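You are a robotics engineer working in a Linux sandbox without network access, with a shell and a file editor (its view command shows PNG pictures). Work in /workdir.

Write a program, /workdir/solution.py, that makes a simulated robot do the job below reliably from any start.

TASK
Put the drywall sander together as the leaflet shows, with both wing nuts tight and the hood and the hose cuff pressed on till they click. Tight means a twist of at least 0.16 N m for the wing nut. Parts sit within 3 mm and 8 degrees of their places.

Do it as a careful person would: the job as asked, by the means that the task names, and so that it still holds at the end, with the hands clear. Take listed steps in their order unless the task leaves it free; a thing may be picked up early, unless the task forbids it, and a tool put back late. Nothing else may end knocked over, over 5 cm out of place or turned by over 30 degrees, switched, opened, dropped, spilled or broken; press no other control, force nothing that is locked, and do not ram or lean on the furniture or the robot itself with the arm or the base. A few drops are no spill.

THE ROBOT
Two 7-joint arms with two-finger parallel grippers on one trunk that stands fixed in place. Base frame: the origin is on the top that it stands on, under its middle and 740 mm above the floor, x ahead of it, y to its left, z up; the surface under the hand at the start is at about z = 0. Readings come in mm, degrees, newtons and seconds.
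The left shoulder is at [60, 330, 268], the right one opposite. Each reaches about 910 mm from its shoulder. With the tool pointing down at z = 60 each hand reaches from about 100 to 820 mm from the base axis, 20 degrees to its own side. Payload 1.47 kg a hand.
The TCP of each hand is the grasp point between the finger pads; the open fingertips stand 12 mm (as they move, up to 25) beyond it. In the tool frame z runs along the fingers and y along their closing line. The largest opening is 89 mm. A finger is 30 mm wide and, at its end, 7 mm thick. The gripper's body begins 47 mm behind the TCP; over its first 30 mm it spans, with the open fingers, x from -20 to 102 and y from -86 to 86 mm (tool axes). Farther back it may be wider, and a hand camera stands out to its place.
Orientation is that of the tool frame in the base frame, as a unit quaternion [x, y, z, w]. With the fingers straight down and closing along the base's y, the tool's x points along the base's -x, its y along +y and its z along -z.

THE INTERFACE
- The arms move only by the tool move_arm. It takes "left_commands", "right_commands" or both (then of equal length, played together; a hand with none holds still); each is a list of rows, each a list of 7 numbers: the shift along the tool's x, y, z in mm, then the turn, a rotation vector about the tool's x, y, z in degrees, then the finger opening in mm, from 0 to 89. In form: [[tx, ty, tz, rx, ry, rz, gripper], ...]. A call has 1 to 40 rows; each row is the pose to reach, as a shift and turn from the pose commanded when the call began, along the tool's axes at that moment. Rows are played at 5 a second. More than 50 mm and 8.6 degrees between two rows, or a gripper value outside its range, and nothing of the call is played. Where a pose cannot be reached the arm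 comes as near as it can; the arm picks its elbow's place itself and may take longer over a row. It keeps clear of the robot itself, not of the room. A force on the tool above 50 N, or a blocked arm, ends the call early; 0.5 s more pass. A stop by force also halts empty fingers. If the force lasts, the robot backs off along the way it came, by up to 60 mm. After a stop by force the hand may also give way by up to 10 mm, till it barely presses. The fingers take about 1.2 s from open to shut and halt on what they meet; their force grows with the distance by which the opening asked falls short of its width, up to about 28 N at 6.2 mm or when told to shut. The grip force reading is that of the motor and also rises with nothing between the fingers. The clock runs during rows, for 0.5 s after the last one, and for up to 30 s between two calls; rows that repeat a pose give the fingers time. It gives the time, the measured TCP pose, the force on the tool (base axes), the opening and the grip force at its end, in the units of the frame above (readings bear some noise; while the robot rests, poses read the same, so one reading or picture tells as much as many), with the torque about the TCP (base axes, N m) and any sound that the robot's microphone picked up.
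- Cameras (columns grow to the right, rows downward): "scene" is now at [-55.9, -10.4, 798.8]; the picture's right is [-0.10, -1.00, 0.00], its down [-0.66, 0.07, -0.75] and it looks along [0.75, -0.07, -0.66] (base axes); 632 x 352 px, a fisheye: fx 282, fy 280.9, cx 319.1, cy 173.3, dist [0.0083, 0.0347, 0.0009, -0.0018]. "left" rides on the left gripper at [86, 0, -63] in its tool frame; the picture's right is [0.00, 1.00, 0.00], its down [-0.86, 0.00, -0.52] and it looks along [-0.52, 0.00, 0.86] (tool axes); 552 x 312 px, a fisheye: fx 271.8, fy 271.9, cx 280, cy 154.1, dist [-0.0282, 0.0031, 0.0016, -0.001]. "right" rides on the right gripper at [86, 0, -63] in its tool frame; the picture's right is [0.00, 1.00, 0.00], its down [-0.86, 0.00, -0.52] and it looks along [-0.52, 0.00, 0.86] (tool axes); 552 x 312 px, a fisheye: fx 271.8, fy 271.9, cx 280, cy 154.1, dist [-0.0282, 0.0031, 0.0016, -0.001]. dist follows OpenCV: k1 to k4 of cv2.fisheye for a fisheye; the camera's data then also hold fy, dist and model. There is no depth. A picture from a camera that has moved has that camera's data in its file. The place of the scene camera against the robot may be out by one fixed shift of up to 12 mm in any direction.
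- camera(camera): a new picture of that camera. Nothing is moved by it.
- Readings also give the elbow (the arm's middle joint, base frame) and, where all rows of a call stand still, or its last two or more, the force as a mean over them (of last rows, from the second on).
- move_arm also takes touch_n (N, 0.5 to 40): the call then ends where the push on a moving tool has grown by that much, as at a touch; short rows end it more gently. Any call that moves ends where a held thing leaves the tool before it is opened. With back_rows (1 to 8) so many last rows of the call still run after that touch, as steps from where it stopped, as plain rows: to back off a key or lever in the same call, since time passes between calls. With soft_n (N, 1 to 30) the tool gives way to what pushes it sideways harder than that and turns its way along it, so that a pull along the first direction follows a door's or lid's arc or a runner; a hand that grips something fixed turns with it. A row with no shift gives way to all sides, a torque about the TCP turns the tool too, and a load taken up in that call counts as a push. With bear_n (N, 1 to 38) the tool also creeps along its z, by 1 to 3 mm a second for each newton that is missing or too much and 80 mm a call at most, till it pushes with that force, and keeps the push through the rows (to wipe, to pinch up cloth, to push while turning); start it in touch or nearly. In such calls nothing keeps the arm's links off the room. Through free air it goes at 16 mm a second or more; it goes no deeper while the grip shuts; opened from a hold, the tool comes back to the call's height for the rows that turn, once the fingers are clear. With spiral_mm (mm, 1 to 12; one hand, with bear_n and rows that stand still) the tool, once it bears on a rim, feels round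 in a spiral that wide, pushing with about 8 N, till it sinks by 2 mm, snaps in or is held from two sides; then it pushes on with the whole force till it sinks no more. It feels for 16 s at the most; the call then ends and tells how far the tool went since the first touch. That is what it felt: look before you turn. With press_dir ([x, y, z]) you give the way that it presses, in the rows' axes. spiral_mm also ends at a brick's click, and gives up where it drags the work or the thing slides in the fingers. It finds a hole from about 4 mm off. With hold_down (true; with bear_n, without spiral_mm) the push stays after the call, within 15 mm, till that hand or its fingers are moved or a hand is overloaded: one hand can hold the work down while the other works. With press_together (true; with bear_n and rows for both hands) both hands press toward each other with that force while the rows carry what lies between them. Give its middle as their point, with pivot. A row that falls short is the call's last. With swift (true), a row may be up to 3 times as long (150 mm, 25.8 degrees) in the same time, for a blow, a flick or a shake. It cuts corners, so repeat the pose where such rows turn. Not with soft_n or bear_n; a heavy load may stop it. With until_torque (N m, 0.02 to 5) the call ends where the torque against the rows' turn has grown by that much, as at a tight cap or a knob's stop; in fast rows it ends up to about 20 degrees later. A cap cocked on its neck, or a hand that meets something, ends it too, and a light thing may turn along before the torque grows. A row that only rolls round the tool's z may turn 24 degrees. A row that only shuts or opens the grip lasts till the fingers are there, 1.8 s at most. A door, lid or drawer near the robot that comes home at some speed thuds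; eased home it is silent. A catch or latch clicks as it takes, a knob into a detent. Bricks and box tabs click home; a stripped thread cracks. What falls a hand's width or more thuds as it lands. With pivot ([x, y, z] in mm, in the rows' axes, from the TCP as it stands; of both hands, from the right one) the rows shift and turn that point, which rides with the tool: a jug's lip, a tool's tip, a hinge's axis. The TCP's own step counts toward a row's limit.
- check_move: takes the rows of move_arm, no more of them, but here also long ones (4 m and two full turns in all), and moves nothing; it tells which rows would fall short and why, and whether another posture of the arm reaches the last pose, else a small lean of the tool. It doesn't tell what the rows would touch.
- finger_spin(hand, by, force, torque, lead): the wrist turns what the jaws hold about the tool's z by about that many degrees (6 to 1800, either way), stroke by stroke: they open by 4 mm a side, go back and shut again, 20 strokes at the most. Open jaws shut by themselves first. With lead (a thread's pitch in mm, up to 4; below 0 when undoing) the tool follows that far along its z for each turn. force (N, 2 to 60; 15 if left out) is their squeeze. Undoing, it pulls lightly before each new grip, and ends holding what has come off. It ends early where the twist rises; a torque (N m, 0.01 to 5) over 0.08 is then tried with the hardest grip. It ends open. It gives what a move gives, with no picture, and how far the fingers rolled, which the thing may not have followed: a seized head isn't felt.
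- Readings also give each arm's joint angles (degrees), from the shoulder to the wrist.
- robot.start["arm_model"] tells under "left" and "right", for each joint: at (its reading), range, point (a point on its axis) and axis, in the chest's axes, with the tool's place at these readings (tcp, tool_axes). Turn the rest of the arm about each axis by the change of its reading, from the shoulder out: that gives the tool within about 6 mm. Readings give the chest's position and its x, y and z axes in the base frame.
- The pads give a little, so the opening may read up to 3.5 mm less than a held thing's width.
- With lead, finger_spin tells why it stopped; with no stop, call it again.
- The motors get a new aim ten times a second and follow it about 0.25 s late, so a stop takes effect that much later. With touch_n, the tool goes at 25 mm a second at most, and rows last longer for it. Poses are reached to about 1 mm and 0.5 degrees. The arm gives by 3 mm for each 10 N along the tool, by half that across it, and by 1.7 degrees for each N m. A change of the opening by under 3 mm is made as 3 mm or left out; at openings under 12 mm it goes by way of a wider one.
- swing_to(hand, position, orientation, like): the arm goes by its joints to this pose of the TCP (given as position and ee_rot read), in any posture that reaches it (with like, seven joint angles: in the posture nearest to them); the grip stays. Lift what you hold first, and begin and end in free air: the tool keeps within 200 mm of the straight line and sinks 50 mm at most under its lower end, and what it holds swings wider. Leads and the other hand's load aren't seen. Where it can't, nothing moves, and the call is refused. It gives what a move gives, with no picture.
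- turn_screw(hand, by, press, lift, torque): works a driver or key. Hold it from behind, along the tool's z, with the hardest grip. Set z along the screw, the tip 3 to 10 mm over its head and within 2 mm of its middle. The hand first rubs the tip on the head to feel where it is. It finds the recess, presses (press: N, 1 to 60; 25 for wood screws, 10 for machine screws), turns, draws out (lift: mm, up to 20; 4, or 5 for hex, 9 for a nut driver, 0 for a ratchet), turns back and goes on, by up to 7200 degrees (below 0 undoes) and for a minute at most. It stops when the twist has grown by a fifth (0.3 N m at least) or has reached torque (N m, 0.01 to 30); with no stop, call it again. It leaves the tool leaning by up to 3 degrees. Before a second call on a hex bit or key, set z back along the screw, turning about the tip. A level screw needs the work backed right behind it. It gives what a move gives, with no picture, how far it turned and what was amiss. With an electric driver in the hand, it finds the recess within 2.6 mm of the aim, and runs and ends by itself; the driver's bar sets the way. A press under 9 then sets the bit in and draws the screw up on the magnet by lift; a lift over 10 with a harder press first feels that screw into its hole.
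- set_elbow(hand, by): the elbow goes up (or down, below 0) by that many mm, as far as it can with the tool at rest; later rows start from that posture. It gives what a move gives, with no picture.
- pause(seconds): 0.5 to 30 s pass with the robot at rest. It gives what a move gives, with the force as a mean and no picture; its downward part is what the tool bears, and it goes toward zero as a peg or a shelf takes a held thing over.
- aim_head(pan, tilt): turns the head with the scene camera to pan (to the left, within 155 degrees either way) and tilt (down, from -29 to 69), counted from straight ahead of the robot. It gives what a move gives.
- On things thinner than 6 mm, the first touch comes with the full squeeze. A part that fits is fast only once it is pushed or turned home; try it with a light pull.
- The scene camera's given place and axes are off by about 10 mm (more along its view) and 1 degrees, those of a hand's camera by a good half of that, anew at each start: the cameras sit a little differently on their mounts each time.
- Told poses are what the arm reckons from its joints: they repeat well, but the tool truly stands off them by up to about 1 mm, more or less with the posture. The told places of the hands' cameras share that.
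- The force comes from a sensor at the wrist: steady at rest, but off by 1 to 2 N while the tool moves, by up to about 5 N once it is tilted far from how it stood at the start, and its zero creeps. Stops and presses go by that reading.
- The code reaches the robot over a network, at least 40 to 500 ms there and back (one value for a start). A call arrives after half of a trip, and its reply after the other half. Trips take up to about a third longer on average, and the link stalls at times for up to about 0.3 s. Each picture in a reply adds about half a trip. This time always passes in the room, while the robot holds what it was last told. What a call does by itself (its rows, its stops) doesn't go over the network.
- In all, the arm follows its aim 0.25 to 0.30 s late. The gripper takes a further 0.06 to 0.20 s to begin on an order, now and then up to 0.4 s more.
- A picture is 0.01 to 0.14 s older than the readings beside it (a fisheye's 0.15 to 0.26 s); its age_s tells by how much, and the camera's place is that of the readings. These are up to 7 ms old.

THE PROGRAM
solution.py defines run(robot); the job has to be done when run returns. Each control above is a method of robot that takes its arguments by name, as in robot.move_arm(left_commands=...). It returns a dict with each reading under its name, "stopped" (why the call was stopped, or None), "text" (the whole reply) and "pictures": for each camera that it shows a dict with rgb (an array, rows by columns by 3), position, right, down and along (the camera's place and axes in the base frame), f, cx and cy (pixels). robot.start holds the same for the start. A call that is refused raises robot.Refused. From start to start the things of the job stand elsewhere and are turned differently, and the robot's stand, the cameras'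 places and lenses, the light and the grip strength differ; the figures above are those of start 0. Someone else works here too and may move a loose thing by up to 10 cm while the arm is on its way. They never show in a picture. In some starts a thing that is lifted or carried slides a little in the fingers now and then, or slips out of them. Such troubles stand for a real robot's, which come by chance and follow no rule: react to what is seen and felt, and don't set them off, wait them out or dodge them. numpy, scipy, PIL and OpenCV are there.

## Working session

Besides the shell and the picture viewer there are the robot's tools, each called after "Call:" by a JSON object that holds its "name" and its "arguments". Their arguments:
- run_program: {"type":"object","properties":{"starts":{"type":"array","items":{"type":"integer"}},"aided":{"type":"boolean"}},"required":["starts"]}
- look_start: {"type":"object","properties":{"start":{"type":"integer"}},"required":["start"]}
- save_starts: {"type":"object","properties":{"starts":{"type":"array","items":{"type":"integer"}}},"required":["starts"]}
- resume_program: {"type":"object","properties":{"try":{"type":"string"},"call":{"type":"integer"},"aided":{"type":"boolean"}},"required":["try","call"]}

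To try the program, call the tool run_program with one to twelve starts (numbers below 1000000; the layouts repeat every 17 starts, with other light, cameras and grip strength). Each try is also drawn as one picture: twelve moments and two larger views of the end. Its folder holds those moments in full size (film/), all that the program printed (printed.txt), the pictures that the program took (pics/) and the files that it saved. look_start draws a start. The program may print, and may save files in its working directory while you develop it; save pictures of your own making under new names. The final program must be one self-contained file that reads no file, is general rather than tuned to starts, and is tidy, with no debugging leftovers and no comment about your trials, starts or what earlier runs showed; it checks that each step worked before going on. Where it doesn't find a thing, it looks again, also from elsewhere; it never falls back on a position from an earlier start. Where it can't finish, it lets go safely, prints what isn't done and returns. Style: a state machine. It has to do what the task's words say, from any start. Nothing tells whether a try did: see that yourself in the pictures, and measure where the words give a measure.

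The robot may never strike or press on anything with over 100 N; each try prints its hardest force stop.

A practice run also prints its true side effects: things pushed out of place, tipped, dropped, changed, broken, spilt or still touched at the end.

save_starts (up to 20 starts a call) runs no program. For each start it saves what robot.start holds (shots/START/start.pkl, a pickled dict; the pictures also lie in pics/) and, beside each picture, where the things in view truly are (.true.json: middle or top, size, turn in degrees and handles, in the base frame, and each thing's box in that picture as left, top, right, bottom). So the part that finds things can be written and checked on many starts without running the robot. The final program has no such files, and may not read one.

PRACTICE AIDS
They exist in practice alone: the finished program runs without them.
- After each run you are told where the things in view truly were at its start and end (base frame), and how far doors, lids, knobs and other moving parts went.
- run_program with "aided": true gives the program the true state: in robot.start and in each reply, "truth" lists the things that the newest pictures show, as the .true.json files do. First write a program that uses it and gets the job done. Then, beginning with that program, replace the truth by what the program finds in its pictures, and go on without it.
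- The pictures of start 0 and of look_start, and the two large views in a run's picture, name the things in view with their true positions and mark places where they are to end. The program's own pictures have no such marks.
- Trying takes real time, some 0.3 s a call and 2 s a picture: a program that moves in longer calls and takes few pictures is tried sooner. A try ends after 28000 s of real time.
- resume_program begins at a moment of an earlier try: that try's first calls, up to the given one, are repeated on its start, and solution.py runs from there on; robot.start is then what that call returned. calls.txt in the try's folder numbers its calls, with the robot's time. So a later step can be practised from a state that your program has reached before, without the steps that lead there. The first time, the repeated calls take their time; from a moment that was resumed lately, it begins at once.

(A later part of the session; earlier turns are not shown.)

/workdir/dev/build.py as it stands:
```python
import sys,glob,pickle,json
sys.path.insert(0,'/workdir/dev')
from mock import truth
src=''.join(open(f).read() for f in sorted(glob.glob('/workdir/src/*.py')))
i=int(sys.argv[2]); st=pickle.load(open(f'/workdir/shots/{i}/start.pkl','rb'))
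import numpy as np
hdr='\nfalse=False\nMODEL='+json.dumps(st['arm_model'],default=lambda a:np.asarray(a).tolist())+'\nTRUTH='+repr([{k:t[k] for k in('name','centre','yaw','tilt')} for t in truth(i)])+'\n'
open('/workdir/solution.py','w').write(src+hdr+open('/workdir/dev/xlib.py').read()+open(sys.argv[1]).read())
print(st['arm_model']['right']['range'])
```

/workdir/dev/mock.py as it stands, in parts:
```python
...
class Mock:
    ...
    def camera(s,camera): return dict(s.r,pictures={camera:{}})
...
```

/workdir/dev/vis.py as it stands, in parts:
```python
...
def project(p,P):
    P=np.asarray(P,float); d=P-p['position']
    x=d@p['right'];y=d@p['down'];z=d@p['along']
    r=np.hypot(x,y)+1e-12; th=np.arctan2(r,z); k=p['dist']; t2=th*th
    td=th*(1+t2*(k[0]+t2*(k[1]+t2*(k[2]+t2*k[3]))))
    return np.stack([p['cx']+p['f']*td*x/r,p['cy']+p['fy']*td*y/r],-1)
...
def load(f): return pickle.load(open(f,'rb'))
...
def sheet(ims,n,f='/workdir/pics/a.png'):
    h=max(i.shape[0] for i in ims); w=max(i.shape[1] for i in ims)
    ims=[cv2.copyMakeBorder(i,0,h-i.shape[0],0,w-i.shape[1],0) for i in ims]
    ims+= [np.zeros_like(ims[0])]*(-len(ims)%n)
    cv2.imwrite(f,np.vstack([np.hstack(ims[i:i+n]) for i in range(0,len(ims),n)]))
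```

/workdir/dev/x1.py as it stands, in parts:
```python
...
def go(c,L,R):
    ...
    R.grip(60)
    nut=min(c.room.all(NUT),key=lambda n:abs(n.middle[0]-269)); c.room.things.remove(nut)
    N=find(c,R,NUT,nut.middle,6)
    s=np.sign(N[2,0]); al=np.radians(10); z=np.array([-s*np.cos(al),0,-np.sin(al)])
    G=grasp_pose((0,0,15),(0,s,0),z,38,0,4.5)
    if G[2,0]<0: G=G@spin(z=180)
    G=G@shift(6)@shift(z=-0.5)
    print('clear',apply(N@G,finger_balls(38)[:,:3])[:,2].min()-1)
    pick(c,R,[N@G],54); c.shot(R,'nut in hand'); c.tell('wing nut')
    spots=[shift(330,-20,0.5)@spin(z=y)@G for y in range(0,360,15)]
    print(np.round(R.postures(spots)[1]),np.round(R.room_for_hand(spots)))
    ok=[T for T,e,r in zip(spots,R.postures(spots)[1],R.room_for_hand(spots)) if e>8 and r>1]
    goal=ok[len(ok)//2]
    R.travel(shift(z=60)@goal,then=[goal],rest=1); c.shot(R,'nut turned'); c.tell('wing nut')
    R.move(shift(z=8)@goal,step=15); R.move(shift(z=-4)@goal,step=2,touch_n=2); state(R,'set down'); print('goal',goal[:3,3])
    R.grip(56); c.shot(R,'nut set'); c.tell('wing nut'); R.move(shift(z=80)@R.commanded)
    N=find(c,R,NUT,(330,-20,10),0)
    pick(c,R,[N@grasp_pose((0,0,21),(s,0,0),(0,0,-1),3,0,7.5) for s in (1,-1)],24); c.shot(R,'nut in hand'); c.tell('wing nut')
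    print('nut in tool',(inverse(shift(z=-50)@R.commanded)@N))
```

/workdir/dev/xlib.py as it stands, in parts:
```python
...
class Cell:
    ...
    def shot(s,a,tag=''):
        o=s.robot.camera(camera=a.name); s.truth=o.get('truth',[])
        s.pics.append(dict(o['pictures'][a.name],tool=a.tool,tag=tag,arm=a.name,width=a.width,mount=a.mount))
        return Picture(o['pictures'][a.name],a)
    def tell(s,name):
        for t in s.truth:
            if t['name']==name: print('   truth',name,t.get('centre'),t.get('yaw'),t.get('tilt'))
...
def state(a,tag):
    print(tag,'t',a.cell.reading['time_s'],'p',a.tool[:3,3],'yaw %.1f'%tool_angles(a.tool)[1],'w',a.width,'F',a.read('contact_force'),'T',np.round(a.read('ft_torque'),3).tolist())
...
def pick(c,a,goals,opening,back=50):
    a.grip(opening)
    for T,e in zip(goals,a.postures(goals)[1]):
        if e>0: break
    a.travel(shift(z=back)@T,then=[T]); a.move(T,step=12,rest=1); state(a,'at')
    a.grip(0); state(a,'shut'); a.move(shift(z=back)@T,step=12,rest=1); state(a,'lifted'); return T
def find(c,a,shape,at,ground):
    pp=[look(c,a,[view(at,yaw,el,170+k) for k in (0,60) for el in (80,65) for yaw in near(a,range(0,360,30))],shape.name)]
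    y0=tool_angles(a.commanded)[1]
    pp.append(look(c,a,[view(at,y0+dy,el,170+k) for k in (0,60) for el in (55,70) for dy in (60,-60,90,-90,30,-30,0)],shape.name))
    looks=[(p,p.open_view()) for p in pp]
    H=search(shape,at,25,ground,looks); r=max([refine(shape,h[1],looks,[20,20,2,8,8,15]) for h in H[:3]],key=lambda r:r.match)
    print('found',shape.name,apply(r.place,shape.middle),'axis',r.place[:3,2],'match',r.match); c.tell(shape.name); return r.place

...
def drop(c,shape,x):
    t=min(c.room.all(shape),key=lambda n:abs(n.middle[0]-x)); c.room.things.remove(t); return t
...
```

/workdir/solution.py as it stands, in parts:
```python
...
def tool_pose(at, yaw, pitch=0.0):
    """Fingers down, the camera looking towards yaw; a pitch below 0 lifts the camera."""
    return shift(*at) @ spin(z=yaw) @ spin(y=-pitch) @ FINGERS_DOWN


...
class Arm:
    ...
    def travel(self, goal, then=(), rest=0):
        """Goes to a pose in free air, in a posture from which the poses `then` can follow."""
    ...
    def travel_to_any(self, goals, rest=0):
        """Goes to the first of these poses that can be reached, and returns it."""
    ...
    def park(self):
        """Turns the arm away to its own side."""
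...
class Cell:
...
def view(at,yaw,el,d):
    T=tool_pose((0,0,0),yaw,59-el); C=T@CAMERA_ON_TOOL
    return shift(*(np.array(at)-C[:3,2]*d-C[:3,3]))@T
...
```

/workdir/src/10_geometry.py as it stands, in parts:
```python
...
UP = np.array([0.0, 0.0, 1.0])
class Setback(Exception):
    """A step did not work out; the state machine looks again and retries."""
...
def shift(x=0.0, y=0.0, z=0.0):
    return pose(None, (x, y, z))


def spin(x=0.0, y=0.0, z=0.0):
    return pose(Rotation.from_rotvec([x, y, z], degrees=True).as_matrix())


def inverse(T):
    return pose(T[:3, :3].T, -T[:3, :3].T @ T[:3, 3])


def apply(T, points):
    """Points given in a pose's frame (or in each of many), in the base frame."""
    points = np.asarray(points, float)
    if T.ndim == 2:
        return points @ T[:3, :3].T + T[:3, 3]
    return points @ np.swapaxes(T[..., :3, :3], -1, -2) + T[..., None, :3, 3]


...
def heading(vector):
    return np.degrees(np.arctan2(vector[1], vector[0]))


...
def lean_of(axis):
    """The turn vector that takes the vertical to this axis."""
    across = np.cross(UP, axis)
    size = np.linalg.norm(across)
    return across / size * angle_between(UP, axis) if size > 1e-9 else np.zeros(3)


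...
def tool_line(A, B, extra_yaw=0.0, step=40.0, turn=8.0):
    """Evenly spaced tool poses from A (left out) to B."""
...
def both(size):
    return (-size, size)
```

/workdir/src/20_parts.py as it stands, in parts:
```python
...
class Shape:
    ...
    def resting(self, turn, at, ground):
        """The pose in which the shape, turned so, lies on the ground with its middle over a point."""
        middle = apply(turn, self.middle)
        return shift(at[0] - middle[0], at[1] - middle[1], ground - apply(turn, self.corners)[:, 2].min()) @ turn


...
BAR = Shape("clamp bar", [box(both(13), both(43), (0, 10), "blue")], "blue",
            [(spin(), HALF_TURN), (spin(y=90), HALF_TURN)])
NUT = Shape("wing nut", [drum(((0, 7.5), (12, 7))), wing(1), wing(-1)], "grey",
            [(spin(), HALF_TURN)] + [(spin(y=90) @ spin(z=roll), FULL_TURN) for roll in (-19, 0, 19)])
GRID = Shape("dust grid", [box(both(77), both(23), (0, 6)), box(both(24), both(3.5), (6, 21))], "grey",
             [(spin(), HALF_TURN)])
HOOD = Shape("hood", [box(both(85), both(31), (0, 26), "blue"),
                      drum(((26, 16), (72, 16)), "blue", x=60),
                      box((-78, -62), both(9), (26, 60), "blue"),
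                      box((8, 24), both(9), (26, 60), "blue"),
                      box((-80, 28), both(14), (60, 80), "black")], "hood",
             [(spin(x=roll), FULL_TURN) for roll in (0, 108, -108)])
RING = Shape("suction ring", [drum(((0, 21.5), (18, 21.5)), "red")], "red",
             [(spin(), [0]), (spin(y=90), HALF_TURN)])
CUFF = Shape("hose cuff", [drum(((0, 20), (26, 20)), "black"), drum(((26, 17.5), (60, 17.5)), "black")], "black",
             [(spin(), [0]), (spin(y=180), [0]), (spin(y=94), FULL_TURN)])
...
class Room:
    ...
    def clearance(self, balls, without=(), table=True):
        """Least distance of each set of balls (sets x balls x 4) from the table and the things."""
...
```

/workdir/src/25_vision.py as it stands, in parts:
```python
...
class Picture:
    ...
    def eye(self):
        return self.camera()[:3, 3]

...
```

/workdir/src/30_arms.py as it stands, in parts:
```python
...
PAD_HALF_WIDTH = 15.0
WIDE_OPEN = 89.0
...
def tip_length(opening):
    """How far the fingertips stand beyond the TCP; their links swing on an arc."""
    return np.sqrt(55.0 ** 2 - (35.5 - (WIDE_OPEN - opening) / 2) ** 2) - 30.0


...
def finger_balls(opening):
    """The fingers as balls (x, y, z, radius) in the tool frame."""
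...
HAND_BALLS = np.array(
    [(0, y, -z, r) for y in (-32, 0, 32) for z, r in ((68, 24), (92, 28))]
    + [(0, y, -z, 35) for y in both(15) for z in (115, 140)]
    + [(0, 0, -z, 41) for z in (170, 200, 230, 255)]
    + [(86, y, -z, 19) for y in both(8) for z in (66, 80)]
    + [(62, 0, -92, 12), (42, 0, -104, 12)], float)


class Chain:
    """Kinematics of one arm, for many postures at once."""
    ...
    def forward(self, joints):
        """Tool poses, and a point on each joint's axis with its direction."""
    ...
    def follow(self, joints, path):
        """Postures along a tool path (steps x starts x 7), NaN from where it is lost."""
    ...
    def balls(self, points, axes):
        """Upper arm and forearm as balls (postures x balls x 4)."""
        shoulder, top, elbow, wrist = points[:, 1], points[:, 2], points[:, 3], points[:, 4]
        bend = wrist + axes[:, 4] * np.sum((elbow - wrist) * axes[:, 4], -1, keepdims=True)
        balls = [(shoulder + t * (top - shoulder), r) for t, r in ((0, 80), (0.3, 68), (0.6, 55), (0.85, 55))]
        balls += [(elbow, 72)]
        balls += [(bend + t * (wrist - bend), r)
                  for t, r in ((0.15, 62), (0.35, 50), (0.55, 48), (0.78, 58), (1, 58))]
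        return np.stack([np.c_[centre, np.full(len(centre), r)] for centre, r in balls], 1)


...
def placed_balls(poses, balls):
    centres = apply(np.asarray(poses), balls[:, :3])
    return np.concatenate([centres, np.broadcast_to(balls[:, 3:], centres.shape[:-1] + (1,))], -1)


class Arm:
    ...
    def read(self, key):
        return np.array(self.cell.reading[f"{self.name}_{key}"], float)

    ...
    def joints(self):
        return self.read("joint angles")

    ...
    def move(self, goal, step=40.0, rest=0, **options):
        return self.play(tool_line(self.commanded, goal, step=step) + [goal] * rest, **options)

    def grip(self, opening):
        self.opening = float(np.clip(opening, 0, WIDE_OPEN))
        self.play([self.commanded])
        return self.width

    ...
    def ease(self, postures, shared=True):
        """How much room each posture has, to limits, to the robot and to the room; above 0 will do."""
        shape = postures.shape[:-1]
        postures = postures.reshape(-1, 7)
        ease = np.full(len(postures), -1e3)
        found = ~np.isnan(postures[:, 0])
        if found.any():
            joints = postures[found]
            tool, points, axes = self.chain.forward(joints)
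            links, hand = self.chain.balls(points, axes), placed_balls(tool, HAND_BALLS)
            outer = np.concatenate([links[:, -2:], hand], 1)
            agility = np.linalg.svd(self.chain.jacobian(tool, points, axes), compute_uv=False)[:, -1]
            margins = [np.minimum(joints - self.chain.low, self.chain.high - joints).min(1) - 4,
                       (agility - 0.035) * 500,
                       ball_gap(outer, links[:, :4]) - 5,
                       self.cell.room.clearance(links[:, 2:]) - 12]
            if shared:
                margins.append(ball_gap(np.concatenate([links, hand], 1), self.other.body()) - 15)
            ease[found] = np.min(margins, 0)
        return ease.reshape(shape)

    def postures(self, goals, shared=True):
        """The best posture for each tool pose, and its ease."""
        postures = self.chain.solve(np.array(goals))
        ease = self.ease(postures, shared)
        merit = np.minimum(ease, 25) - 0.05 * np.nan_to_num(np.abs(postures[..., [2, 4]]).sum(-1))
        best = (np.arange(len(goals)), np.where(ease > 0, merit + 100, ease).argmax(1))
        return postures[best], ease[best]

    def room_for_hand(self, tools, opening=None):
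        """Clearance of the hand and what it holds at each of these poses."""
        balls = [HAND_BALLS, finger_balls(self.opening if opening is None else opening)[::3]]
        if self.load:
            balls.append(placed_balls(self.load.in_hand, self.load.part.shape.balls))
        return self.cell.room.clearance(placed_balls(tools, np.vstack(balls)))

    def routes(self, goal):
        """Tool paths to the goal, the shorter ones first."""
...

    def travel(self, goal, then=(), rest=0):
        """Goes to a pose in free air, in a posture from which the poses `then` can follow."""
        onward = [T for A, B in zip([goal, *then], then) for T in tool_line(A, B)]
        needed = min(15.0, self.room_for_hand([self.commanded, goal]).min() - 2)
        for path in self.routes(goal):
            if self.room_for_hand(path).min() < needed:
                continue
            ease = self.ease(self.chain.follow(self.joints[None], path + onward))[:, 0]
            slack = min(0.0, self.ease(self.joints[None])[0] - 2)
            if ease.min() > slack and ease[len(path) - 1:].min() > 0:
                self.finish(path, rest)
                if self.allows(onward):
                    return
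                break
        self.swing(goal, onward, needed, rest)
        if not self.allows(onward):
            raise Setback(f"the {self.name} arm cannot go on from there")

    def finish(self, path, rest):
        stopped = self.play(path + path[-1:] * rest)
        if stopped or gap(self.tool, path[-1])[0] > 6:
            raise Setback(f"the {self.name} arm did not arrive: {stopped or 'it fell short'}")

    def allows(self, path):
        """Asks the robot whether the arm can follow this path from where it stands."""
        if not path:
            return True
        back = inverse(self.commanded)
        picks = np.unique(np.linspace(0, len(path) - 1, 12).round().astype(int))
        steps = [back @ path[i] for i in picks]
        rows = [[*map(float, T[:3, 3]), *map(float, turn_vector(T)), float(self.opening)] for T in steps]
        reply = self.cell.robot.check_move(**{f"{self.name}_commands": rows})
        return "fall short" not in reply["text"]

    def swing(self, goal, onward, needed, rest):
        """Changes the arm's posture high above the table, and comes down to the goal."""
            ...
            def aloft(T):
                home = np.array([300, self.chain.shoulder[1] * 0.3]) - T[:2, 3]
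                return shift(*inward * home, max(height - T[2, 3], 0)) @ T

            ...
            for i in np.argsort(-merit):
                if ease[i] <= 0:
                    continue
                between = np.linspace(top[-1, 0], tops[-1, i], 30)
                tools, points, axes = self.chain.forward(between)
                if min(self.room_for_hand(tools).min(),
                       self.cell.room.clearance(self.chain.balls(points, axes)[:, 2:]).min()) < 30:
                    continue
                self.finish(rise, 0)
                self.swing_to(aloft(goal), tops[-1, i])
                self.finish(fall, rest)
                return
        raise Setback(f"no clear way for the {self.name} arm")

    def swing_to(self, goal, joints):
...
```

Call:
{"name": "run_program", "arguments": {"starts": [0], "aided": true}}

```text
start 0: the program ran to its end; ended at 87 s after 36 calls; force stops 0; side effects: none; picture: runs/014_start0/film.png
truly, at the start (base frame, mm): sander plate middle [397.0, 150.0, 17.0], turned -70.0 degrees; clamp bar middle [405.0, -115.0, 11.0], turned -90.0 degrees; dust grid middle [301.0, 474.0, 17.0], turned -92.0 degrees; clamp bar middle [414.0, -167.0, 11.0], turned 72.0 degrees; suction ring middle [424.0, -230.0, 15.0], turned 178.0 degrees; wing nut middle [214.0, -248.0, 8.0], turned 53.0 degrees; sander hood middle [406.0, 471.0, 46.0], turned -92.0 degrees; wing nut middle [269.0, -168.0, 13.0], turned 95.0 degrees; hose cuff middle [281.0, -261.0, 26.0], turned 77.0 degrees; sander hood board middle [361.0, 472.0, 6.0], turned -92.0 degrees; sander parts board middle [360.0, -185.0, 6.0], turned -90.0 degrees; sander leaflet middle [608.0, 202.0, 133.0], turned -88.0 degrees
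truly, at the end (base frame, mm): sander plate middle [397.0, 150.0, 17.0], turned -70.0 degrees; clamp bar middle [404.0, -115.0, 11.0], turned -90.0 degrees; dust grid middle [301.0, 474.0, 17.0], turned -92.0 degrees; clamp bar middle [413.0, -167.0, 11.0], turned 71.0 degrees; suction ring middle [423.0, -230.0, 15.0], turned 178.0 degrees; wing nut middle [214.0, -248.0, 8.0], turned 53.0 degrees; sander hood middle [406.0, 471.0, 46.0], turned -92.0 degrees; wing nut middle [268.0, -167.0, 13.0], turned 95.0 degrees; hose cuff middle [276.0, -234.0, 26.0], turned 89.0 degrees; orange crew t-shirt middle [192.0, 843.0, 44.0], its own corners (two of the hem, then the upper outer ends) [[98.0, 835.0, 3.0], [202.0, 862.0, 2.0], [111.0, 714.0, 12.0], [123.0, 902.0, 1.0]], the middle of its top edge [302.0, 811.0, 4.0], 12% lying open; sander parts board middle [358.0, -184.0, 6.0], turned -90.0 degrees; sander hood board middle [361.0, 472.0, 6.0], turned -92.0 degrees; sander leaflet middle [608.0, 202.0, 133.0], turned -88.0 degrees
    move_arm 12.7 stopped in row 16 (right hand): the force on the tool changed by as much as was asked; the commanded pose now lies on the row's line, as far along as the tool got {}
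pitch -60 model 24.7 [  0. -32. -68.  24.] stop 25.4 F [-0.3 -1.8  4.3] lever y 16.0 x -28.0 J [  55.8   22.     7.7  142.   148.    44.7 -173.2]
    move_arm 29.4 stopped in row 16 (right hand): the force on the tool changed by as much as was asked; the commanded pose now lies on the row's line, as far along as the tool got {}
pitch -70 model 22.1 [  0. -32. -68.  24.] stop 24.1 F [-0.1  0.4  3.9] lever y -103.0 x -13.0 J [-11.3  93.5  57.8 148.9 -14.2 -50.3 -89.9]
    move_arm 36.6 stopped in row 12 (right hand): the force on the tool changed by as much as was asked; the commanded pose now lies on the row's line, as far along as the tool got {}
pitch -75 model 20.5 [  0. -32. -68.  24.] stop 32.0 F [-0.3  0.1  4. ] lever y -82.0 x 5.0 J [-15.   97.9  55.8 148.8 -21.9 -48.2 -90.5]
    move_arm 42.9 stopped in row 9 (right hand): the arm was blocked (forearm on something outside); the commanded pose is now the measured one {}
pitch -80 model 18.8 [   0.  -15. -115.   35.] stop 45.7 F [-0.1 -0.3 -0.3] lever y 500.0 x -0.0 J [-18.8 103.   53.4 148.4 -31.7 -45.7 -89.7]
-85 no clear way for the right arm
-90 no clear way for the right arm
    move_arm 67.8 stopped in row 17 (right hand): the force on the tool changed by as much as was asked; the commanded pose now lies on the row's line, as far along as the tool got {}
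pitch 25 model 27.8 [ 86.  -8. -66.  19.] stop 28.6 F [ 0.  -0.8  4.5] lever y -11.0 x -4.0 J [ 11.4  81.9  87.1 121.8  77.1 -65.5  47.5]
    move_arm 76.0 stopped in row 16 (right hand): the force on the tool changed by as much as was asked; the commanded pose now lies on the row's line, as far along as the tool got {}
pitch 35 model 27.9 [ 86.  -8. -66.  19.] stop 28.6 F [ 0.3 -0.9  4.1] lever y 2.0 x -22.0 J [  4.3  84.   85.8 133.1  62.3 -60.7  56.9]
    move_arm 84.8 stopped in row 20 (right hand): the force on the tool changed by as much as was asked; the commanded pose now lies on the row's line, as far along as the tool got {}
pitch 45 model 33.1 [ 86.  -8. -66.  19.] stop 27.9 F [ 0.  -0.7  4.2] lever y -5.0 x -0.0 J [ -2.6  89.6  82.9 141.3  46.  -58.4  61.5]
```

```bash
cd /workdir; python3 -c "
import cv2
a=cv2.imread('runs/010_start0/film/09_99s.png'); print(a.shape)
cv2.imwrite('pics/a.png',cv2.resize(a[170:,130:560],None,fx=2.5,fy=2.5,interpolation=cv2.INTER_CUBIC))"; ls runs/014_start0/film; ls runs/010_start0/pics | tail -12; cat runs/010_start0/pics/054_right.json | head -c 1500
```

```text
(400, 640, 3)
00_0s.png
01_9s.png
02_14s.png
03_29s.png
04_37s.png
05_43s.png
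06_50s.png
07_55s.png
08_62s.png
09_76s.png
10_85s.png
11_87s.png
063_right.json
063_right.png
068_right.json
068_right.png
073_right.json
073_right.png
077_right.json
077_right.png
079_right.json
079_right.png
087_right.json
087_right.pngcat: runs/010_start0/pics/054_right.json: No such file or directory
```

View /workdir/pics/a.png

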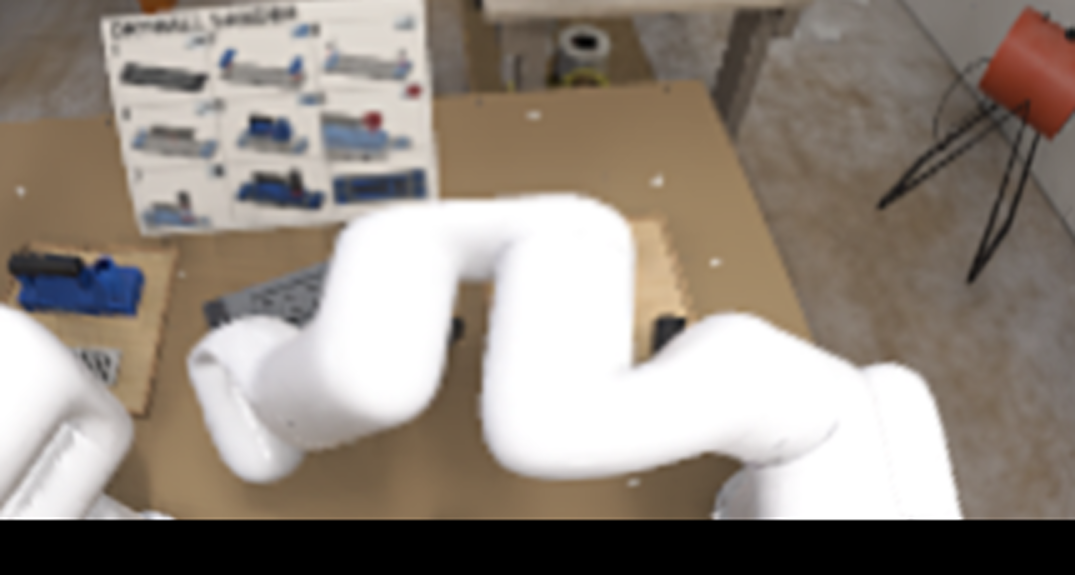

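```bash
cd /workdir; cat > dev/x4.py <<'EOF'
def go(c,L,R):
    def snap(a,cams):
        for cam in cams:
            o=c.robot.camera(camera=cam); c.pics.append(dict(o['pictures'][cam],tag=cam,J={x.name:x.joints for x in c.arms},W={x.name:x.width for x in c.arms}))
    for a in (R,L):
        b=a.other; s=a.side
        b.travel_to_any([view((300,s*100,300),s*90+e,el,520) for el in (10,20,30) for e in (0,15,-15)],rest=1)
        for at,yaw,pitch in (((330,s*60,120),0,0),((330,s*60,160),s*90,-50),((330,s*200,160),180,-50),((250,s*120,160),0,-55)):
            try: a.travel(tool_pose(at,yaw,pitch),rest=1); snap(a,[b.name,'scene'])
            except Setback as e: print(at,yaw,e)
        b.park()
EOF
python3 dev/build.py dev/x4.py 0; cat > dev/t1.py <<'EOF'
import sys; sys.path.insert(0,'/workdir'); sys.path.insert(0,'/workdir/dev')
import solution as S
from solution import *
from mock import Mock
m=Mock(S,0); c=Cell(m); L,R=c.arms
go(c,L,R); print(len(c.pics))
EOF
python3 dev/t1.py
```

```text
[[-175.0, 175.0], [-116.0, 118.0], [-175.0, 175.0], [-3.0, 181.0], [-175.0, 175.0], [-95.0, 178.0], [-175.0, 175.0]]
(330, np.float64(-200.0), 160) 180 no clear way for the right arm
(330, np.float64(200.0), 160) 180 no clear way for the left arm
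12
```

Call:
{"name": "run_program", "arguments": {"starts": [0], "aided": true}}

```text
start 0: the program ran to its end; ended at 48 s after 24 calls; force stops 0; side effects: none; picture: runs/015_start0/film.png
truly, at the start (base frame, mm): sander plate middle [397.0, 150.0, 17.0], turned -70.0 degrees; clamp bar middle [405.0, -115.0, 11.0], turned -90.0 degrees; dust grid middle [301.0, 474.0, 17.0], turned -92.0 degrees; clamp bar middle [414.0, -167.0, 11.0], turned 72.0 degrees; suction ring middle [424.0, -230.0, 15.0], turned 178.0 degrees; wing nut middle [214.0, -248.0, 8.0], turned 53.0 degrees; sander hood middle [406.0, 471.0, 46.0], turned -92.0 degrees; wing nut middle [269.0, -168.0, 13.0], turned 95.0 degrees; hose cuff middle [281.0, -261.0, 26.0], turned 77.0 degrees; sander hood board middle [361.0, 472.0, 6.0], turned -92.0 degrees; sander parts board middle [360.0, -185.0, 6.0], turned -90.0 degrees; sander leaflet middle [608.0, 202.0, 133.0], turned -88.0 degrees
truly, at the end (base frame, mm): sander plate middle [397.0, 150.0, 17.0], turned -70.0 degrees; clamp bar middle [405.0, -115.0, 11.0], turned -90.0 degrees; dust grid middle [301.0, 474.0, 17.0], turned -92.0 degrees; clamp bar middle [414.0, -167.0, 11.0], turned 72.0 degrees; suction ring middle [424.0, -230.0, 15.0], turned 178.0 degrees; wing nut middle [214.0, -248.0, 8.0], turned 53.0 degrees; sander hood middle [406.0, 471.0, 46.0], turned -92.0 degrees; wing nut middle [269.0, -168.0, 13.0], turned 95.0 degrees; hose cuff middle [281.0, -261.0, 26.0], turned 77.0 degrees; sander parts board middle [360.0, -185.0, 6.0], turned -90.0 degrees; sander leaflet middle [608.0, 202.0, 133.0], turned -88.0 degrees; sander hood board middle [361.0, 472.0, 6.0],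 turned -92.0 degrees
(330, np.float64(-200.0), 160) 180 no clear way for the right arm
(330, np.float64(200.0), 160) 180 no clear way for the left arm
```

```bash
cd /workdir; cat > dev/t2.py <<'EOF'
import sys; sys.path.insert(0,'/workdir/dev')
from ds import *
from vis import project
st=pickle.load(open('/workdir/shots/0/start.pkl','rb'))
ch={h:Chain(st['arm_model'][h],shift(0,0,268.2)) for h in('left','right')}
d=pickle.load(open('/workdir/runs/015_start0/data.pkl','rb'))['pics']
ims=[]
for i in eval(sys.argv[1]):
    p=d[i]; h='right' if i<6 else 'left'; k=1.5
    for key in('position','right','down','along'): p[key]=np.array(p[key])
    im=cv2.resize(p['rgb'][...,::-1],None,fx=k,fy=k,interpolation=cv2.INTER_CUBIC)
    tool,pts,ax=ch[h].forward(p['J'][h][None])
    B=np.vstack([ch[h].balls(pts,ax)[0],placed_balls(tool,HAND_BALLS)[0]])
    for b in B:
        u=project(p,b[:3])*k; r=p['f']*np.arcsin(min(1,b[3]/np.linalg.norm(b[:3]-p['position'])))*k
        cv2.circle(im,tuple(u.astype(int).tolist()),int(r),(0,200,0),1)
    for j in(1,3,5):
        a,b=project(p,[pts[0,j],pts[0,j]+100*ax[0,j]])*k; cv2.arrowedLine(im,tuple(a.astype(int).tolist()),tuple(b.astype(int).tolist()),(0,0,255),1)
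    ims.append(im)
sheet(ims,2)
EOF
python3 dev/t2.py '[0,2,4,6,8,10]'
```

```text
(no output)
```

View /workdir/pics/a.png

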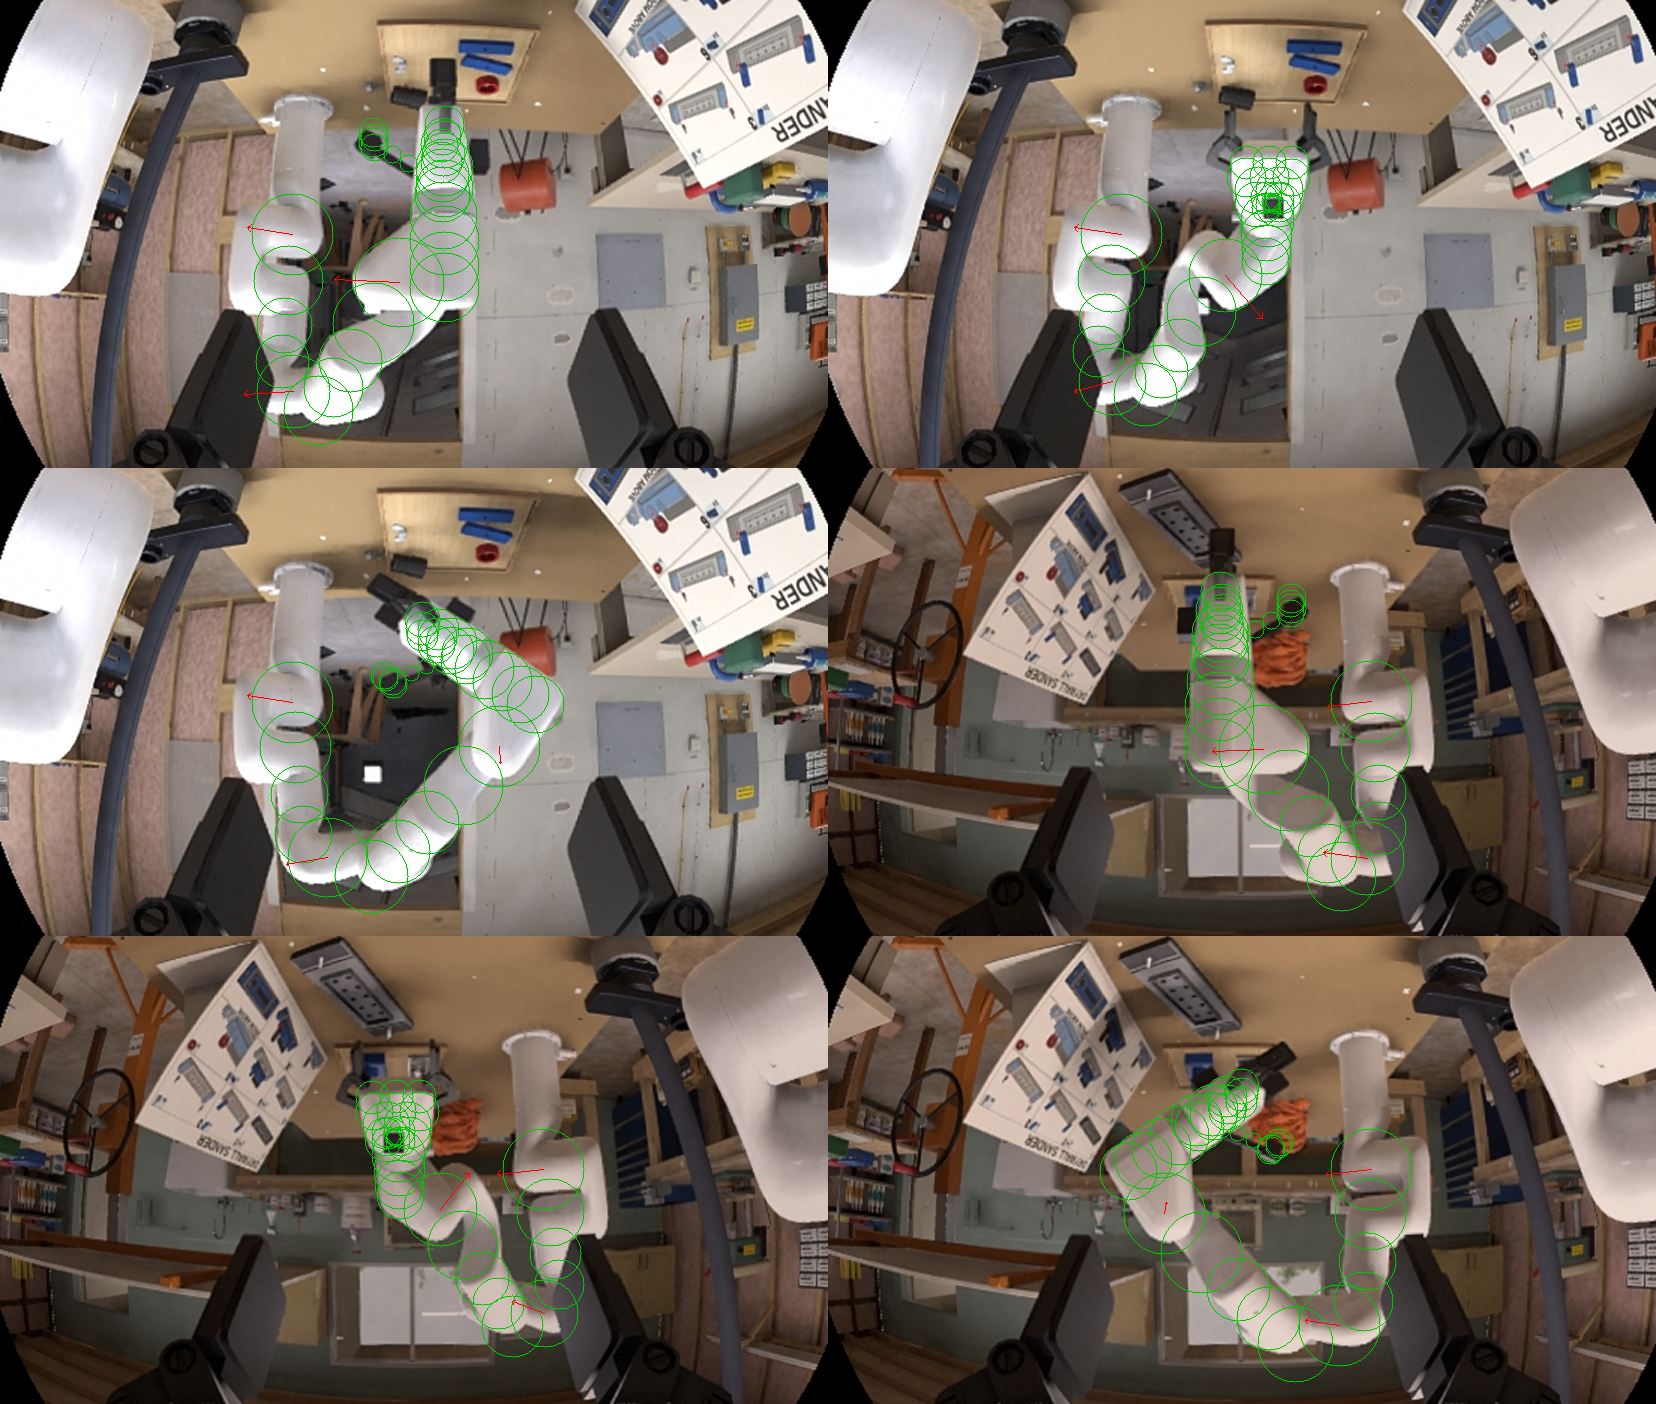

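```bash
cd /workdir; python3 - <<'EOF'
s=open('src/30_arms.py').read()
s=s.replace("""    + [(62, 0, -92, 12), (42, 0, -104, 12)], float)""","""    + [(62, 0, -92, 12), (42, 0, -104, 12)]
    + [(-38, y, -z, 22) for y in both(12) for z in (96, 112)], float)""")
s=s.replace("""        balls = [(shoulder + t * (top - shoulder), r) for t, r in ((0, 80), (0.3, 68), (0.6, 55), (0.85, 55))]
        balls += [(elbow, 72)]
        balls += [(bend + t * (wrist - bend), r)
                  for t, r in ((0.15, 62), (0.35, 50), (0.55, 48), (0.78, 58), (1, 58))]
""","""        beside = -np.sign(self.shoulder[1]) * axes
        balls = [(shoulder + t * (top - shoulder) + out * beside[:, 1], r)
                 for t, out, r in ((0, 20, 80), (0.3, 25, 72), (0.6, 0, 55), (0.85, 0, 55))]
        balls += [(elbow + out * beside[:, 3], 58) for out in both(35)]
        balls += [(bend + t * (wrist - bend) + out * beside[:, 3], r)
                  for t, out, r in ((0.15, -25, 64), (0.35, 0, 50), (0.55, 0, 48))]
        balls += [(bend + t * (wrist - bend) + out * beside[:, 5], r)
                  for t, out, r in ((0.76, -25, 54), (1, -35, 50), (1, 30, 50))]
""")
s=s.replace("outer = np.concatenate([links[:, -2:], hand], 1)","outer = np.concatenate([links[:, -3:], hand], 1)")
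old=s[s.index("    def travel(self"):s.index("    def finish(self")]
s=s.replace(old,'''    def travel(self, goal, then=(), rest=0):
        """Goes to a pose in free air, in a posture from which the poses `then` can follow."""
        onward = [T for A, B in zip([goal, *then], then) for T in tool_line(A, B)]
        needed = min(15.0, self.room_for_hand([self.commanded, goal]).min() - 2)
        slack = min(0.0, self.ease(self.joints[None])[0] - 2)
        refusals = 0
        for path in self.routes(goal):
            if refusals > 1 or self.room_for_hand(path).min() < needed:
                continue
            ease = self.ease(self.chain.follow(self.joints[None], path + onward))[:, 0]
            if ease.min() > slack and ease[len(path) - 1:].min() > 0:
                if self.allows(path + onward):
                    return self.finish(path, rest)
                refusals += 1
        return self.swing(goal, onward, needed, rest)

''')
s=s.replace("picks = np.unique(np.linspace(0, len(path) - 1, 12).round().astype(int))","picks = np.unique(np.linspace(0, len(path) - 1, 40).round().astype(int))")
s=s.replace("""                self.finish(rise, 0)
                self.swing_to(aloft(goal), tops[-1, i])
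                self.finish(fall, rest)
                return
""","""                if not self.allows(rise):
                    break
                self.finish(rise, 0)
                self.swing_to(aloft(goal), tops[-1, i])
                if not self.allows(fall + onward):
                    raise Setback(f"the {self.name} arm cannot come down there")
                return self.finish(fall, rest)
""")
open('src/30_arms.py','w').write(s)
EOF
cat > src/40_grasps.py <<'EOF'
# ---------------------------------------------------------------- grasps

MOST_LEAN = 56.0


def pinch(*contacts, closing):
    return np.array(contacts, float), np.array(closing, float)


def turned(pinches, angles):
    return [(apply(spin(z=a), contacts), apply(spin(z=a), closing)) for contacts, closing in pinches for a in angles]


ROUND = range(0, 180, 15)
PINCHES = {
    BAR: [pinch((-13, y, z), (13, y, z), closing=(1, 0, 0)) for y in (0, -25, 25) for z in (1, 9)]
    + [pinch((x, y, 0), (x, y, 10), closing=(0, 0, 1)) for x in both(10) for y in (0, -25, 25)],
    NUT: [pinch((x, -19, 15.5), (x, 19, 15.5), closing=(np.sin(a), np.cos(a), 0))
          for x in both(1.2) for a in np.radians([0, -10, 10, -19, 19])]
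    + [pinch((x, 0, 0), (x, -11, 21), (x, 11, 21), closing=(0, 0, 1)) for x in both(1.2)]
    + [pinch((-7.5, 0, 10), (7.5, 0, 10), closing=(1, 0, 0))],
    GRID: [pinch((0, -3.5, 19), (0, 3.5, 19), closing=(0, 1, 0))]
    + [pinch((x, -23, z), (x, 23, z), closing=(0, 1, 0)) for x in (0, -40, 40) for z in (1, 5)],
    HOOD: [pinch((x, -14, 72), (x, 14, 72), closing=(0, 1, 0)) for x in (-5, -30)]
    + [pinch((44, 0, 60), (76, 0, 60), closing=(1, 0, 0)), pinch((60, -16, 60), (60, 16, 60), closing=(0, 1, 0))],
    RING: turned([pinch((-21.5, 0, z), (21.5, 0, z), closing=(1, 0, 0)) for z in (4, 14)], ROUND),
    CUFF: turned([pinch((-r, 0, z), (r, 0, z), closing=(1, 0, 0)) for r, z in ((17.5, 48), (20, 14))], ROUND),
}


class Grasp:
    """A tool pose in a part's frame, with the part's width and how far inside the pads it is touched."""

    def __init__(self, tool, width, margin):
        self.tool, self.width, self.margin = tool, width, margin
        self.opening = min(width + 12, WIDE_OPEN)


def grasp_table(pinches, approaches, acrosses, depths):
    """All grasps made of these pinches, as arrays of tool poses, widths and margins."""
    tools, widths, margins = [], [], []
    for contacts, closing in pinches:
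        span = contacts @ closing
        width = np.ptp(span)
        middle = contacts.mean(0) + closing * (span.min() + width / 2 - span.mean())
        first = -UP if abs(closing[2]) < 0.5 else np.array([1.0, 0, 0])
        turns = Rotation.from_rotvec(np.outer(approaches, closing), degrees=True).as_matrix()
        frames = np.concatenate([turns @ np.array([np.cross(y, first), y, first]).T for y in (closing, -closing)])
        for across, depth in itertools.product(acrosses, depths):
            tool = np.tile(np.eye(4), (len(frames), 1, 1))
            tool[:, :3, :3] = frames
            tool[:, :3, 3] = middle - frames @ np.array([across, 0, tip_length(width) - depth])
            touch = (contacts - tool[:, None, :3, 3]) @ frames
            tools.append(tool)
            widths.append(np.full(len(tool), width))
            margins.append(np.minimum(PAD_HALF_WIDTH - np.abs(touch[..., 0]), tip_length(width) - touch[..., 2]).min(1))
    return np.concatenate(tools), np.concatenate(widths), np.concatenate(margins)
EOF
cat >> dev/xlib.py <<'EOF'
def hand_room(c,tools,w,without=()):
    return np.min([c.room.clearance(placed_balls(tools,np.vstack([finger_balls(x),HAND_BALLS])),without) for x in (w,w+12)],0)
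def stand_up(c,a,shape,N,spots,tilt,pinches):
    tools,widths,margins=grasp_table(pinches,range(0,360,5),np.arange(-12,13,2),np.arange(3,20,1.0))
    W=N@tools; lean=np.degrees(np.arccos(-W[:,2,2])); lam=np.degrees(np.arccos(np.clip(-tools[:,2,2],-1,1)))
    merit=np.minimum(margins,7)-0.15*np.maximum(np.maximum(lean,lam-tilt)-30,0)
    idx=[i for i in np.argsort(-merit) if lean[i]<56 and lam[i]-tilt<56 and margins[i]>2]
    for k in range(0,len(idx),200):
        b=idx[k:k+200]; w=np.median(widths[b]); ok=[i for i,r in zip(b,hand_room(c,W[b],w)) if r>0.5]
        if not ok: continue
        for i,e in list(zip(ok,a.postures(W[ok])[1]))[:6]:
            if e<=0: continue
            G=tools[i]; v=lean_of(-G[:3,2]); v=-v/np.linalg.norm(v)*tilt
            goals=[shape.resting(spin(z=y)@spin(*v),s,s[2]+0.5)@G for s in spots for y in range(0,360,20)]
            rooms=hand_room(c,np.array(goals),widths[i]); es=a.postures(goals)[1]
            best=np.argmax(np.where(rooms>1.5,es,-1e3))
            if rooms[best]>1.5 and es[best]>5:
                print('lean',lean[i],'lam',lam[i],'margin',margins[i],'w',widths[i],'ease',e,es[best],'room',rooms[best],'cam z',W[i][2,0]); return W[i],goals[best],widths[i]
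def put(c,a,goal,w):
    a.travel(shift(z=50)@goal,then=[goal],rest=1); c.shot(a,'turned')
    a.move(shift(z=7)@goal,step=15,rest=1); a.move(shift(z=-4)@goal,step=2,touch_n=2.5); state(a,'set down'); print('goal',goal[:3,3])
    a.grip(w+16); c.shot(a,'set'); a.move(shift(z=70)@a.commanded)
EOF
cat > dev/x2.py <<'EOF'
def go(c,L,R):
    R.mount=shift(3.77,0.73,-9.45)@spin(-0.03,-0.5,0.04); R.calibrated=True; R.opening=60
    drop(c,BAR,405)
    nut=drop(c,NUT,269)
    N=find(c,R,NUT,nut.middle,6)
    t0=time.time(); T,goal,w=stand_up(c,R,NUT,N,[(340,-150,6),(330,-120,6),(350,-200,6)],20,PINCHES[NUT][:10]); print('plan',time.time()-t0)
    pick(c,R,[T],w+12); c.shot(R,'nut in hand'); c.tell('wing nut')
    put(c,R,goal,w); c.tell('wing nut')
    N=find(c,R,NUT,apply(goal@inverse(T)@N,NUT.middle),6)
    print('N',N[:3,3],heading(N[:3,0]))
EOF
python3 dev/build.py dev/x2.py 0; cat runs/012_start0/calls.txt | tail -16
```

```text
[[-175.0, 175.0], [-116.0, 118.0], [-175.0, 175.0], [-3.0, 181.0], [-175.0, 175.0], [-95.0, 178.0], [-175.0, 175.0]]
29 49.6 s move_arm
30 49.7 s camera
31 56.0 s move_arm
32 56.1 s camera
33 57.9 s move_arm
34 59.8 s move_arm
35 61.1 s move_arm
36 61.2 s camera
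37 62.8 s move_arm
38 66.4 s move_arm
39 66.7 s camera
40 68.7 s move_arm
41 70.5 s swing_to
42 72.3 s move_arm
43 72.5 s camera
44 74.3 s move_arm
```

Call:
{"name": "resume_program", "arguments": {"try": "012_start0", "call": 37, "aided": true}}

```text
start 0: the program crashed; ended at 82 s after 12 calls; force stops 0; side effects: none; picture: runs/016_start0/film.png
truly, at the start (base frame, mm): sander plate middle [397.0, 150.0, 17.0], turned -70.0 degrees; clamp bar middle [405.0, -115.0, 11.0], turned -90.0 degrees; dust grid middle [301.0, 474.0, 17.0], turned -92.0 degrees; clamp bar middle [414.0, -167.0, 11.0], turned 72.0 degrees; suction ring middle [424.0, -230.0, 15.0], turned 178.0 degrees; wing nut middle [214.0, -248.0, 8.0], turned 53.0 degrees; sander hood middle [406.0, 471.0, 46.0], turned -92.0 degrees; wing nut middle [269.0, -168.0, 13.0], turned 95.0 degrees; hose cuff middle [281.0, -261.0, 26.0], turned 77.0 degrees; sander hood board middle [361.0, 472.0, 6.0], turned -92.0 degrees; sander parts board middle [360.0, -185.0, 6.0], turned -90.0 degrees; sander leaflet middle [608.0, 202.0, 133.0], turned -88.0 degrees
truly, at the end (base frame, mm): sander plate middle [396.0, 148.0, 17.0], turned -70.0 degrees; clamp bar middle [437.0, 35.0, 19.0], turned 110.0 degrees; dust grid middle [301.0, 474.0, 17.0], turned -92.0 degrees; clamp bar middle [414.0, -167.0, 11.0], turned 71.0 degrees; suction ring middle [424.0, -230.0, 15.0], turned 178.0 degrees; wing nut middle [214.0, -248.0, 8.0], turned 53.0 degrees; sander hood middle [406.0, 471.0, 46.0], turned -92.0 degrees; wing nut middle [269.0, -168.0, 13.0], turned 95.0 degrees; hose cuff middle [281.0, -261.0, 26.0], turned 77.0 degrees; sander parts board middle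 [360.0, -185.0, 6.0], turned -90.0 degrees; orange crew t-shirt middle [192.0, 843.0, 44.0], its own corners (two of the hem, then the upper outer ends) [[98.0, 835.0, 3.0], [202.0, 862.0, 2.0], [111.0, 714.0, 12.0], [123.0, 902.0, 1.0]], the middle of its top edge [302.0, 811.0, 4.0], 12% lying open; sander hood board middle [361.0, 472.0, 6.0], turned -92.0 degrees
found wing nut [ 268.39 -166.98   14.25] axis [-1.   -0.08  0.  ] match 0.8203592814371258
   truth wing nut [214.0, -248.0, 8.0] 53.0 90
   truth wing nut [269.0, -168.0, 13.0] 95.0 90
Traceback (most recent call last):
  File "solution.py", line 1031, in run
    try: go(c,L,R)
         ~~^^^^^^^
  File "solution.py", line 1074, in go
    t0=time.time(); T,goal,w=stand_up(c,R,NUT,N,[(340,-150,6),(330,-120,6),(350,-200,6)],20,PINCHES[NUT][:10]); print('plan',time.time()-t0)
                    ^^^^^^^^
TypeError: cannot unpack non-iterable NoneType object
```

```bash
cd /workdir; cat > dev/t1.py <<'EOF'
import sys; sys.path.insert(0,'/workdir'); sys.path.insert(0,'/workdir/dev')
import solution as S
from solution import *
from mock import Mock
m=Mock(S,0); c=Cell(m); L,R=c.arms; L.park()
drop(c,BAR,405); drop(c,NUT,269)
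N=NUT.resting(spin(z=184.6)@spin(y=90),(268.4,-167),6); print(N)
tools,widths,margins=grasp_table(PINCHES[NUT][:10],range(0,360,5),np.arange(-12,13,2),np.arange(3,20,1.0))
W=N@tools; lean=np.degrees(np.arccos(-W[:,2,2])); lam=np.degrees(np.arccos(np.clip(-tools[:,2,2],-1,1)))
print(len(tools)); k=(lean<56)&(lam-20<56)&(margins>2); print(k.sum())
k&=(widths>37.9)&(tools[:,:3,1]@[1,0,0]==0)
t0=time.time(); r=hand_room(c,W[k],38); print(time.time()-t0,k.sum(),np.sort(r)[-10:])
for i in np.where(k)[0][r>0.5][::6]: print(lean[i],lam[i],margins[i],W[i][2,0],R.postures([W[i]])[1])
EOF
export OMP_NUM_THREADS=1; python3 dev/t1.py | head -50
```

```text
[[  -0.      0.08   -1.    278.87]
 [  -0.     -1.     -0.08 -166.16]
 [  -1.      0.      0.     13.5 ]
 [   0.      0.      0.      1.  ]]
318240
27748
3.774899959564209 7956 [4.91 4.91 4.97 4.97 5.04 5.04 5.14 5.14 5.25 5.25]
14.999999999999872 75.00000000000003 2.999999999999993 0.2588190451025202 [-1000.]
44.999999999999964 45.000000000000014 3.0 0.7071067811865474 [-1000.]
29.99999999999998 59.999999999999986 3.0 0.5000000000000001 [-1000.]
14.999999999999872 75.00000000000003 2.9999999999999964 0.2588190451025202 [-1000.]
44.999999999999964 45.000000000000014 3.0000000000000018 0.7071067811865474 [-1000.]
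29.99999999999998 59.999999999999986 3.0 0.5000000000000001 [-1000.]
14.999999999999872 75.00000000000003 2.9999999999999964 0.2588190451025202 [-1000.]
44.999999999999964 45.000000000000014 3.0 0.7071067811865474 [-1000.]
39.999999999999964 50.00000000000001 3.0000000000000018 0.6427876096865391 [-1000.]
54.99999999999995 35.00000000000003 3.0 0.8191520442889916 [-1000.]
34.999999999999964 55.00000000000001 3.0 0.5735764363510459 [-1000.]
19.999999999999954 69.99999999999999 3.9999999999999964 0.34202014332566893 [-1000.]
49.99999999999996 40.00000000000002 4.0000000000000036 0.7660444431189779 [-1000.]
34.999999999999964 55.00000000000001 5.0 0.5735764363510459 [-1000.]
19.999999999999954 69.99999999999999 4.999999999999998 0.34202014332566893 [-1000.]
49.99999999999996 40.00000000000002 5.0 0.7660444431189779 [-1000.]
39.999999999999964 50.00000000000001 5.0 0.6427876096865391 [-1000.]
24.999999999999957 65.0 2.9999999999999964 0.42261826174069944 [-1000.]
54.99999999999995 35.00000000000003 3.0 0.8191520442889916 [-1000.]
39.999999999999964 50.00000000000001 4.0 0.6427876096865391 [-1000.]
24.999999999999957 65.0 5.0 0.42261826174069944 [-1000.]
14.999999999999872 75.00000000000003 5.9999999999999964 0.2588190451025202 [-1000.]
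29.99999999999998 59.999999999999986 3.0 0.5000000000000001 [-1000.]
24.999999999999957 65.0 4.0 0.42261826174069944 [-1000.]
14.999999999999872 75.00000000000003 5.9999999999999964 0.2588190451025202 [-1000.]
19.999999999999954 69.99999999999999 3.9999999999999964 0.34202014332566893 [-1000.]
24.999999999999957 65.0 2.9999999999999964 0.42261826174069944 [-1000.]
14.999999999999872 75.00000000000003 2.9999999999999964 -0.2588190451025202 [-1000.]
24.999999999999957 65.0 2.9999999999999964 -0.42261826174069944 [-1000.]
24.999999999999957 65.0 3.0 -0.42261826174069944 [-1000.]
19.999999999999954 69.99999999999999 5.0 -0.34202014332566893 [-1000.]
39.999999999999964 50.00000000000001 3.0 -0.6427876096865391 [-1000.]
34.999999999999964 55.00000000000001 4.0 -0.5735764363510459 [-1000.]
19.999999999999954 69.99999999999999 3.0 -0.34202014332566893 [-1000.]
14.999999999999872 75.00000000000003 3.999999999999993 -0.2588190451025202 [-1000.]
44.999999999999964 45.000000000000014 3.9999999999999964 -0.7071067811865474 [-1000.]
39.999999999999964 50.00000000000001 5.0 -0.6427876096865391 [-1000.]
19.999999999999954 69.99999999999999 2.9999999999999964 -0.34202014332566893 [-1000.]
14.999999999999872 75.00000000000003 3.9999999999999964 -0.2588190451025202 [-1000.]
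44.999999999999964 45.000000000000014 3.9999999999999964 -0.7071067811865474 [-1000.]
39.999999999999964 50.00000000000001 5.0 -0.6427876096865391 [-1000.]
34.999999999999964 55.00000000000001 5.000000000000002 -0.5735764363510459 [-1000.]
29.99999999999998 59.999999999999986 5.0 -0.5000000000000001 [-1000.]/workdir/dev/t1.py:9: RuntimeWarning: invalid value encountered in arccos
  W=N@tools; lean=np.degrees(np.arccos(-W[:,2,2])); lam=np.degrees(np.arccos(np.clip(-tools[:,2,2],-1,1)))
```

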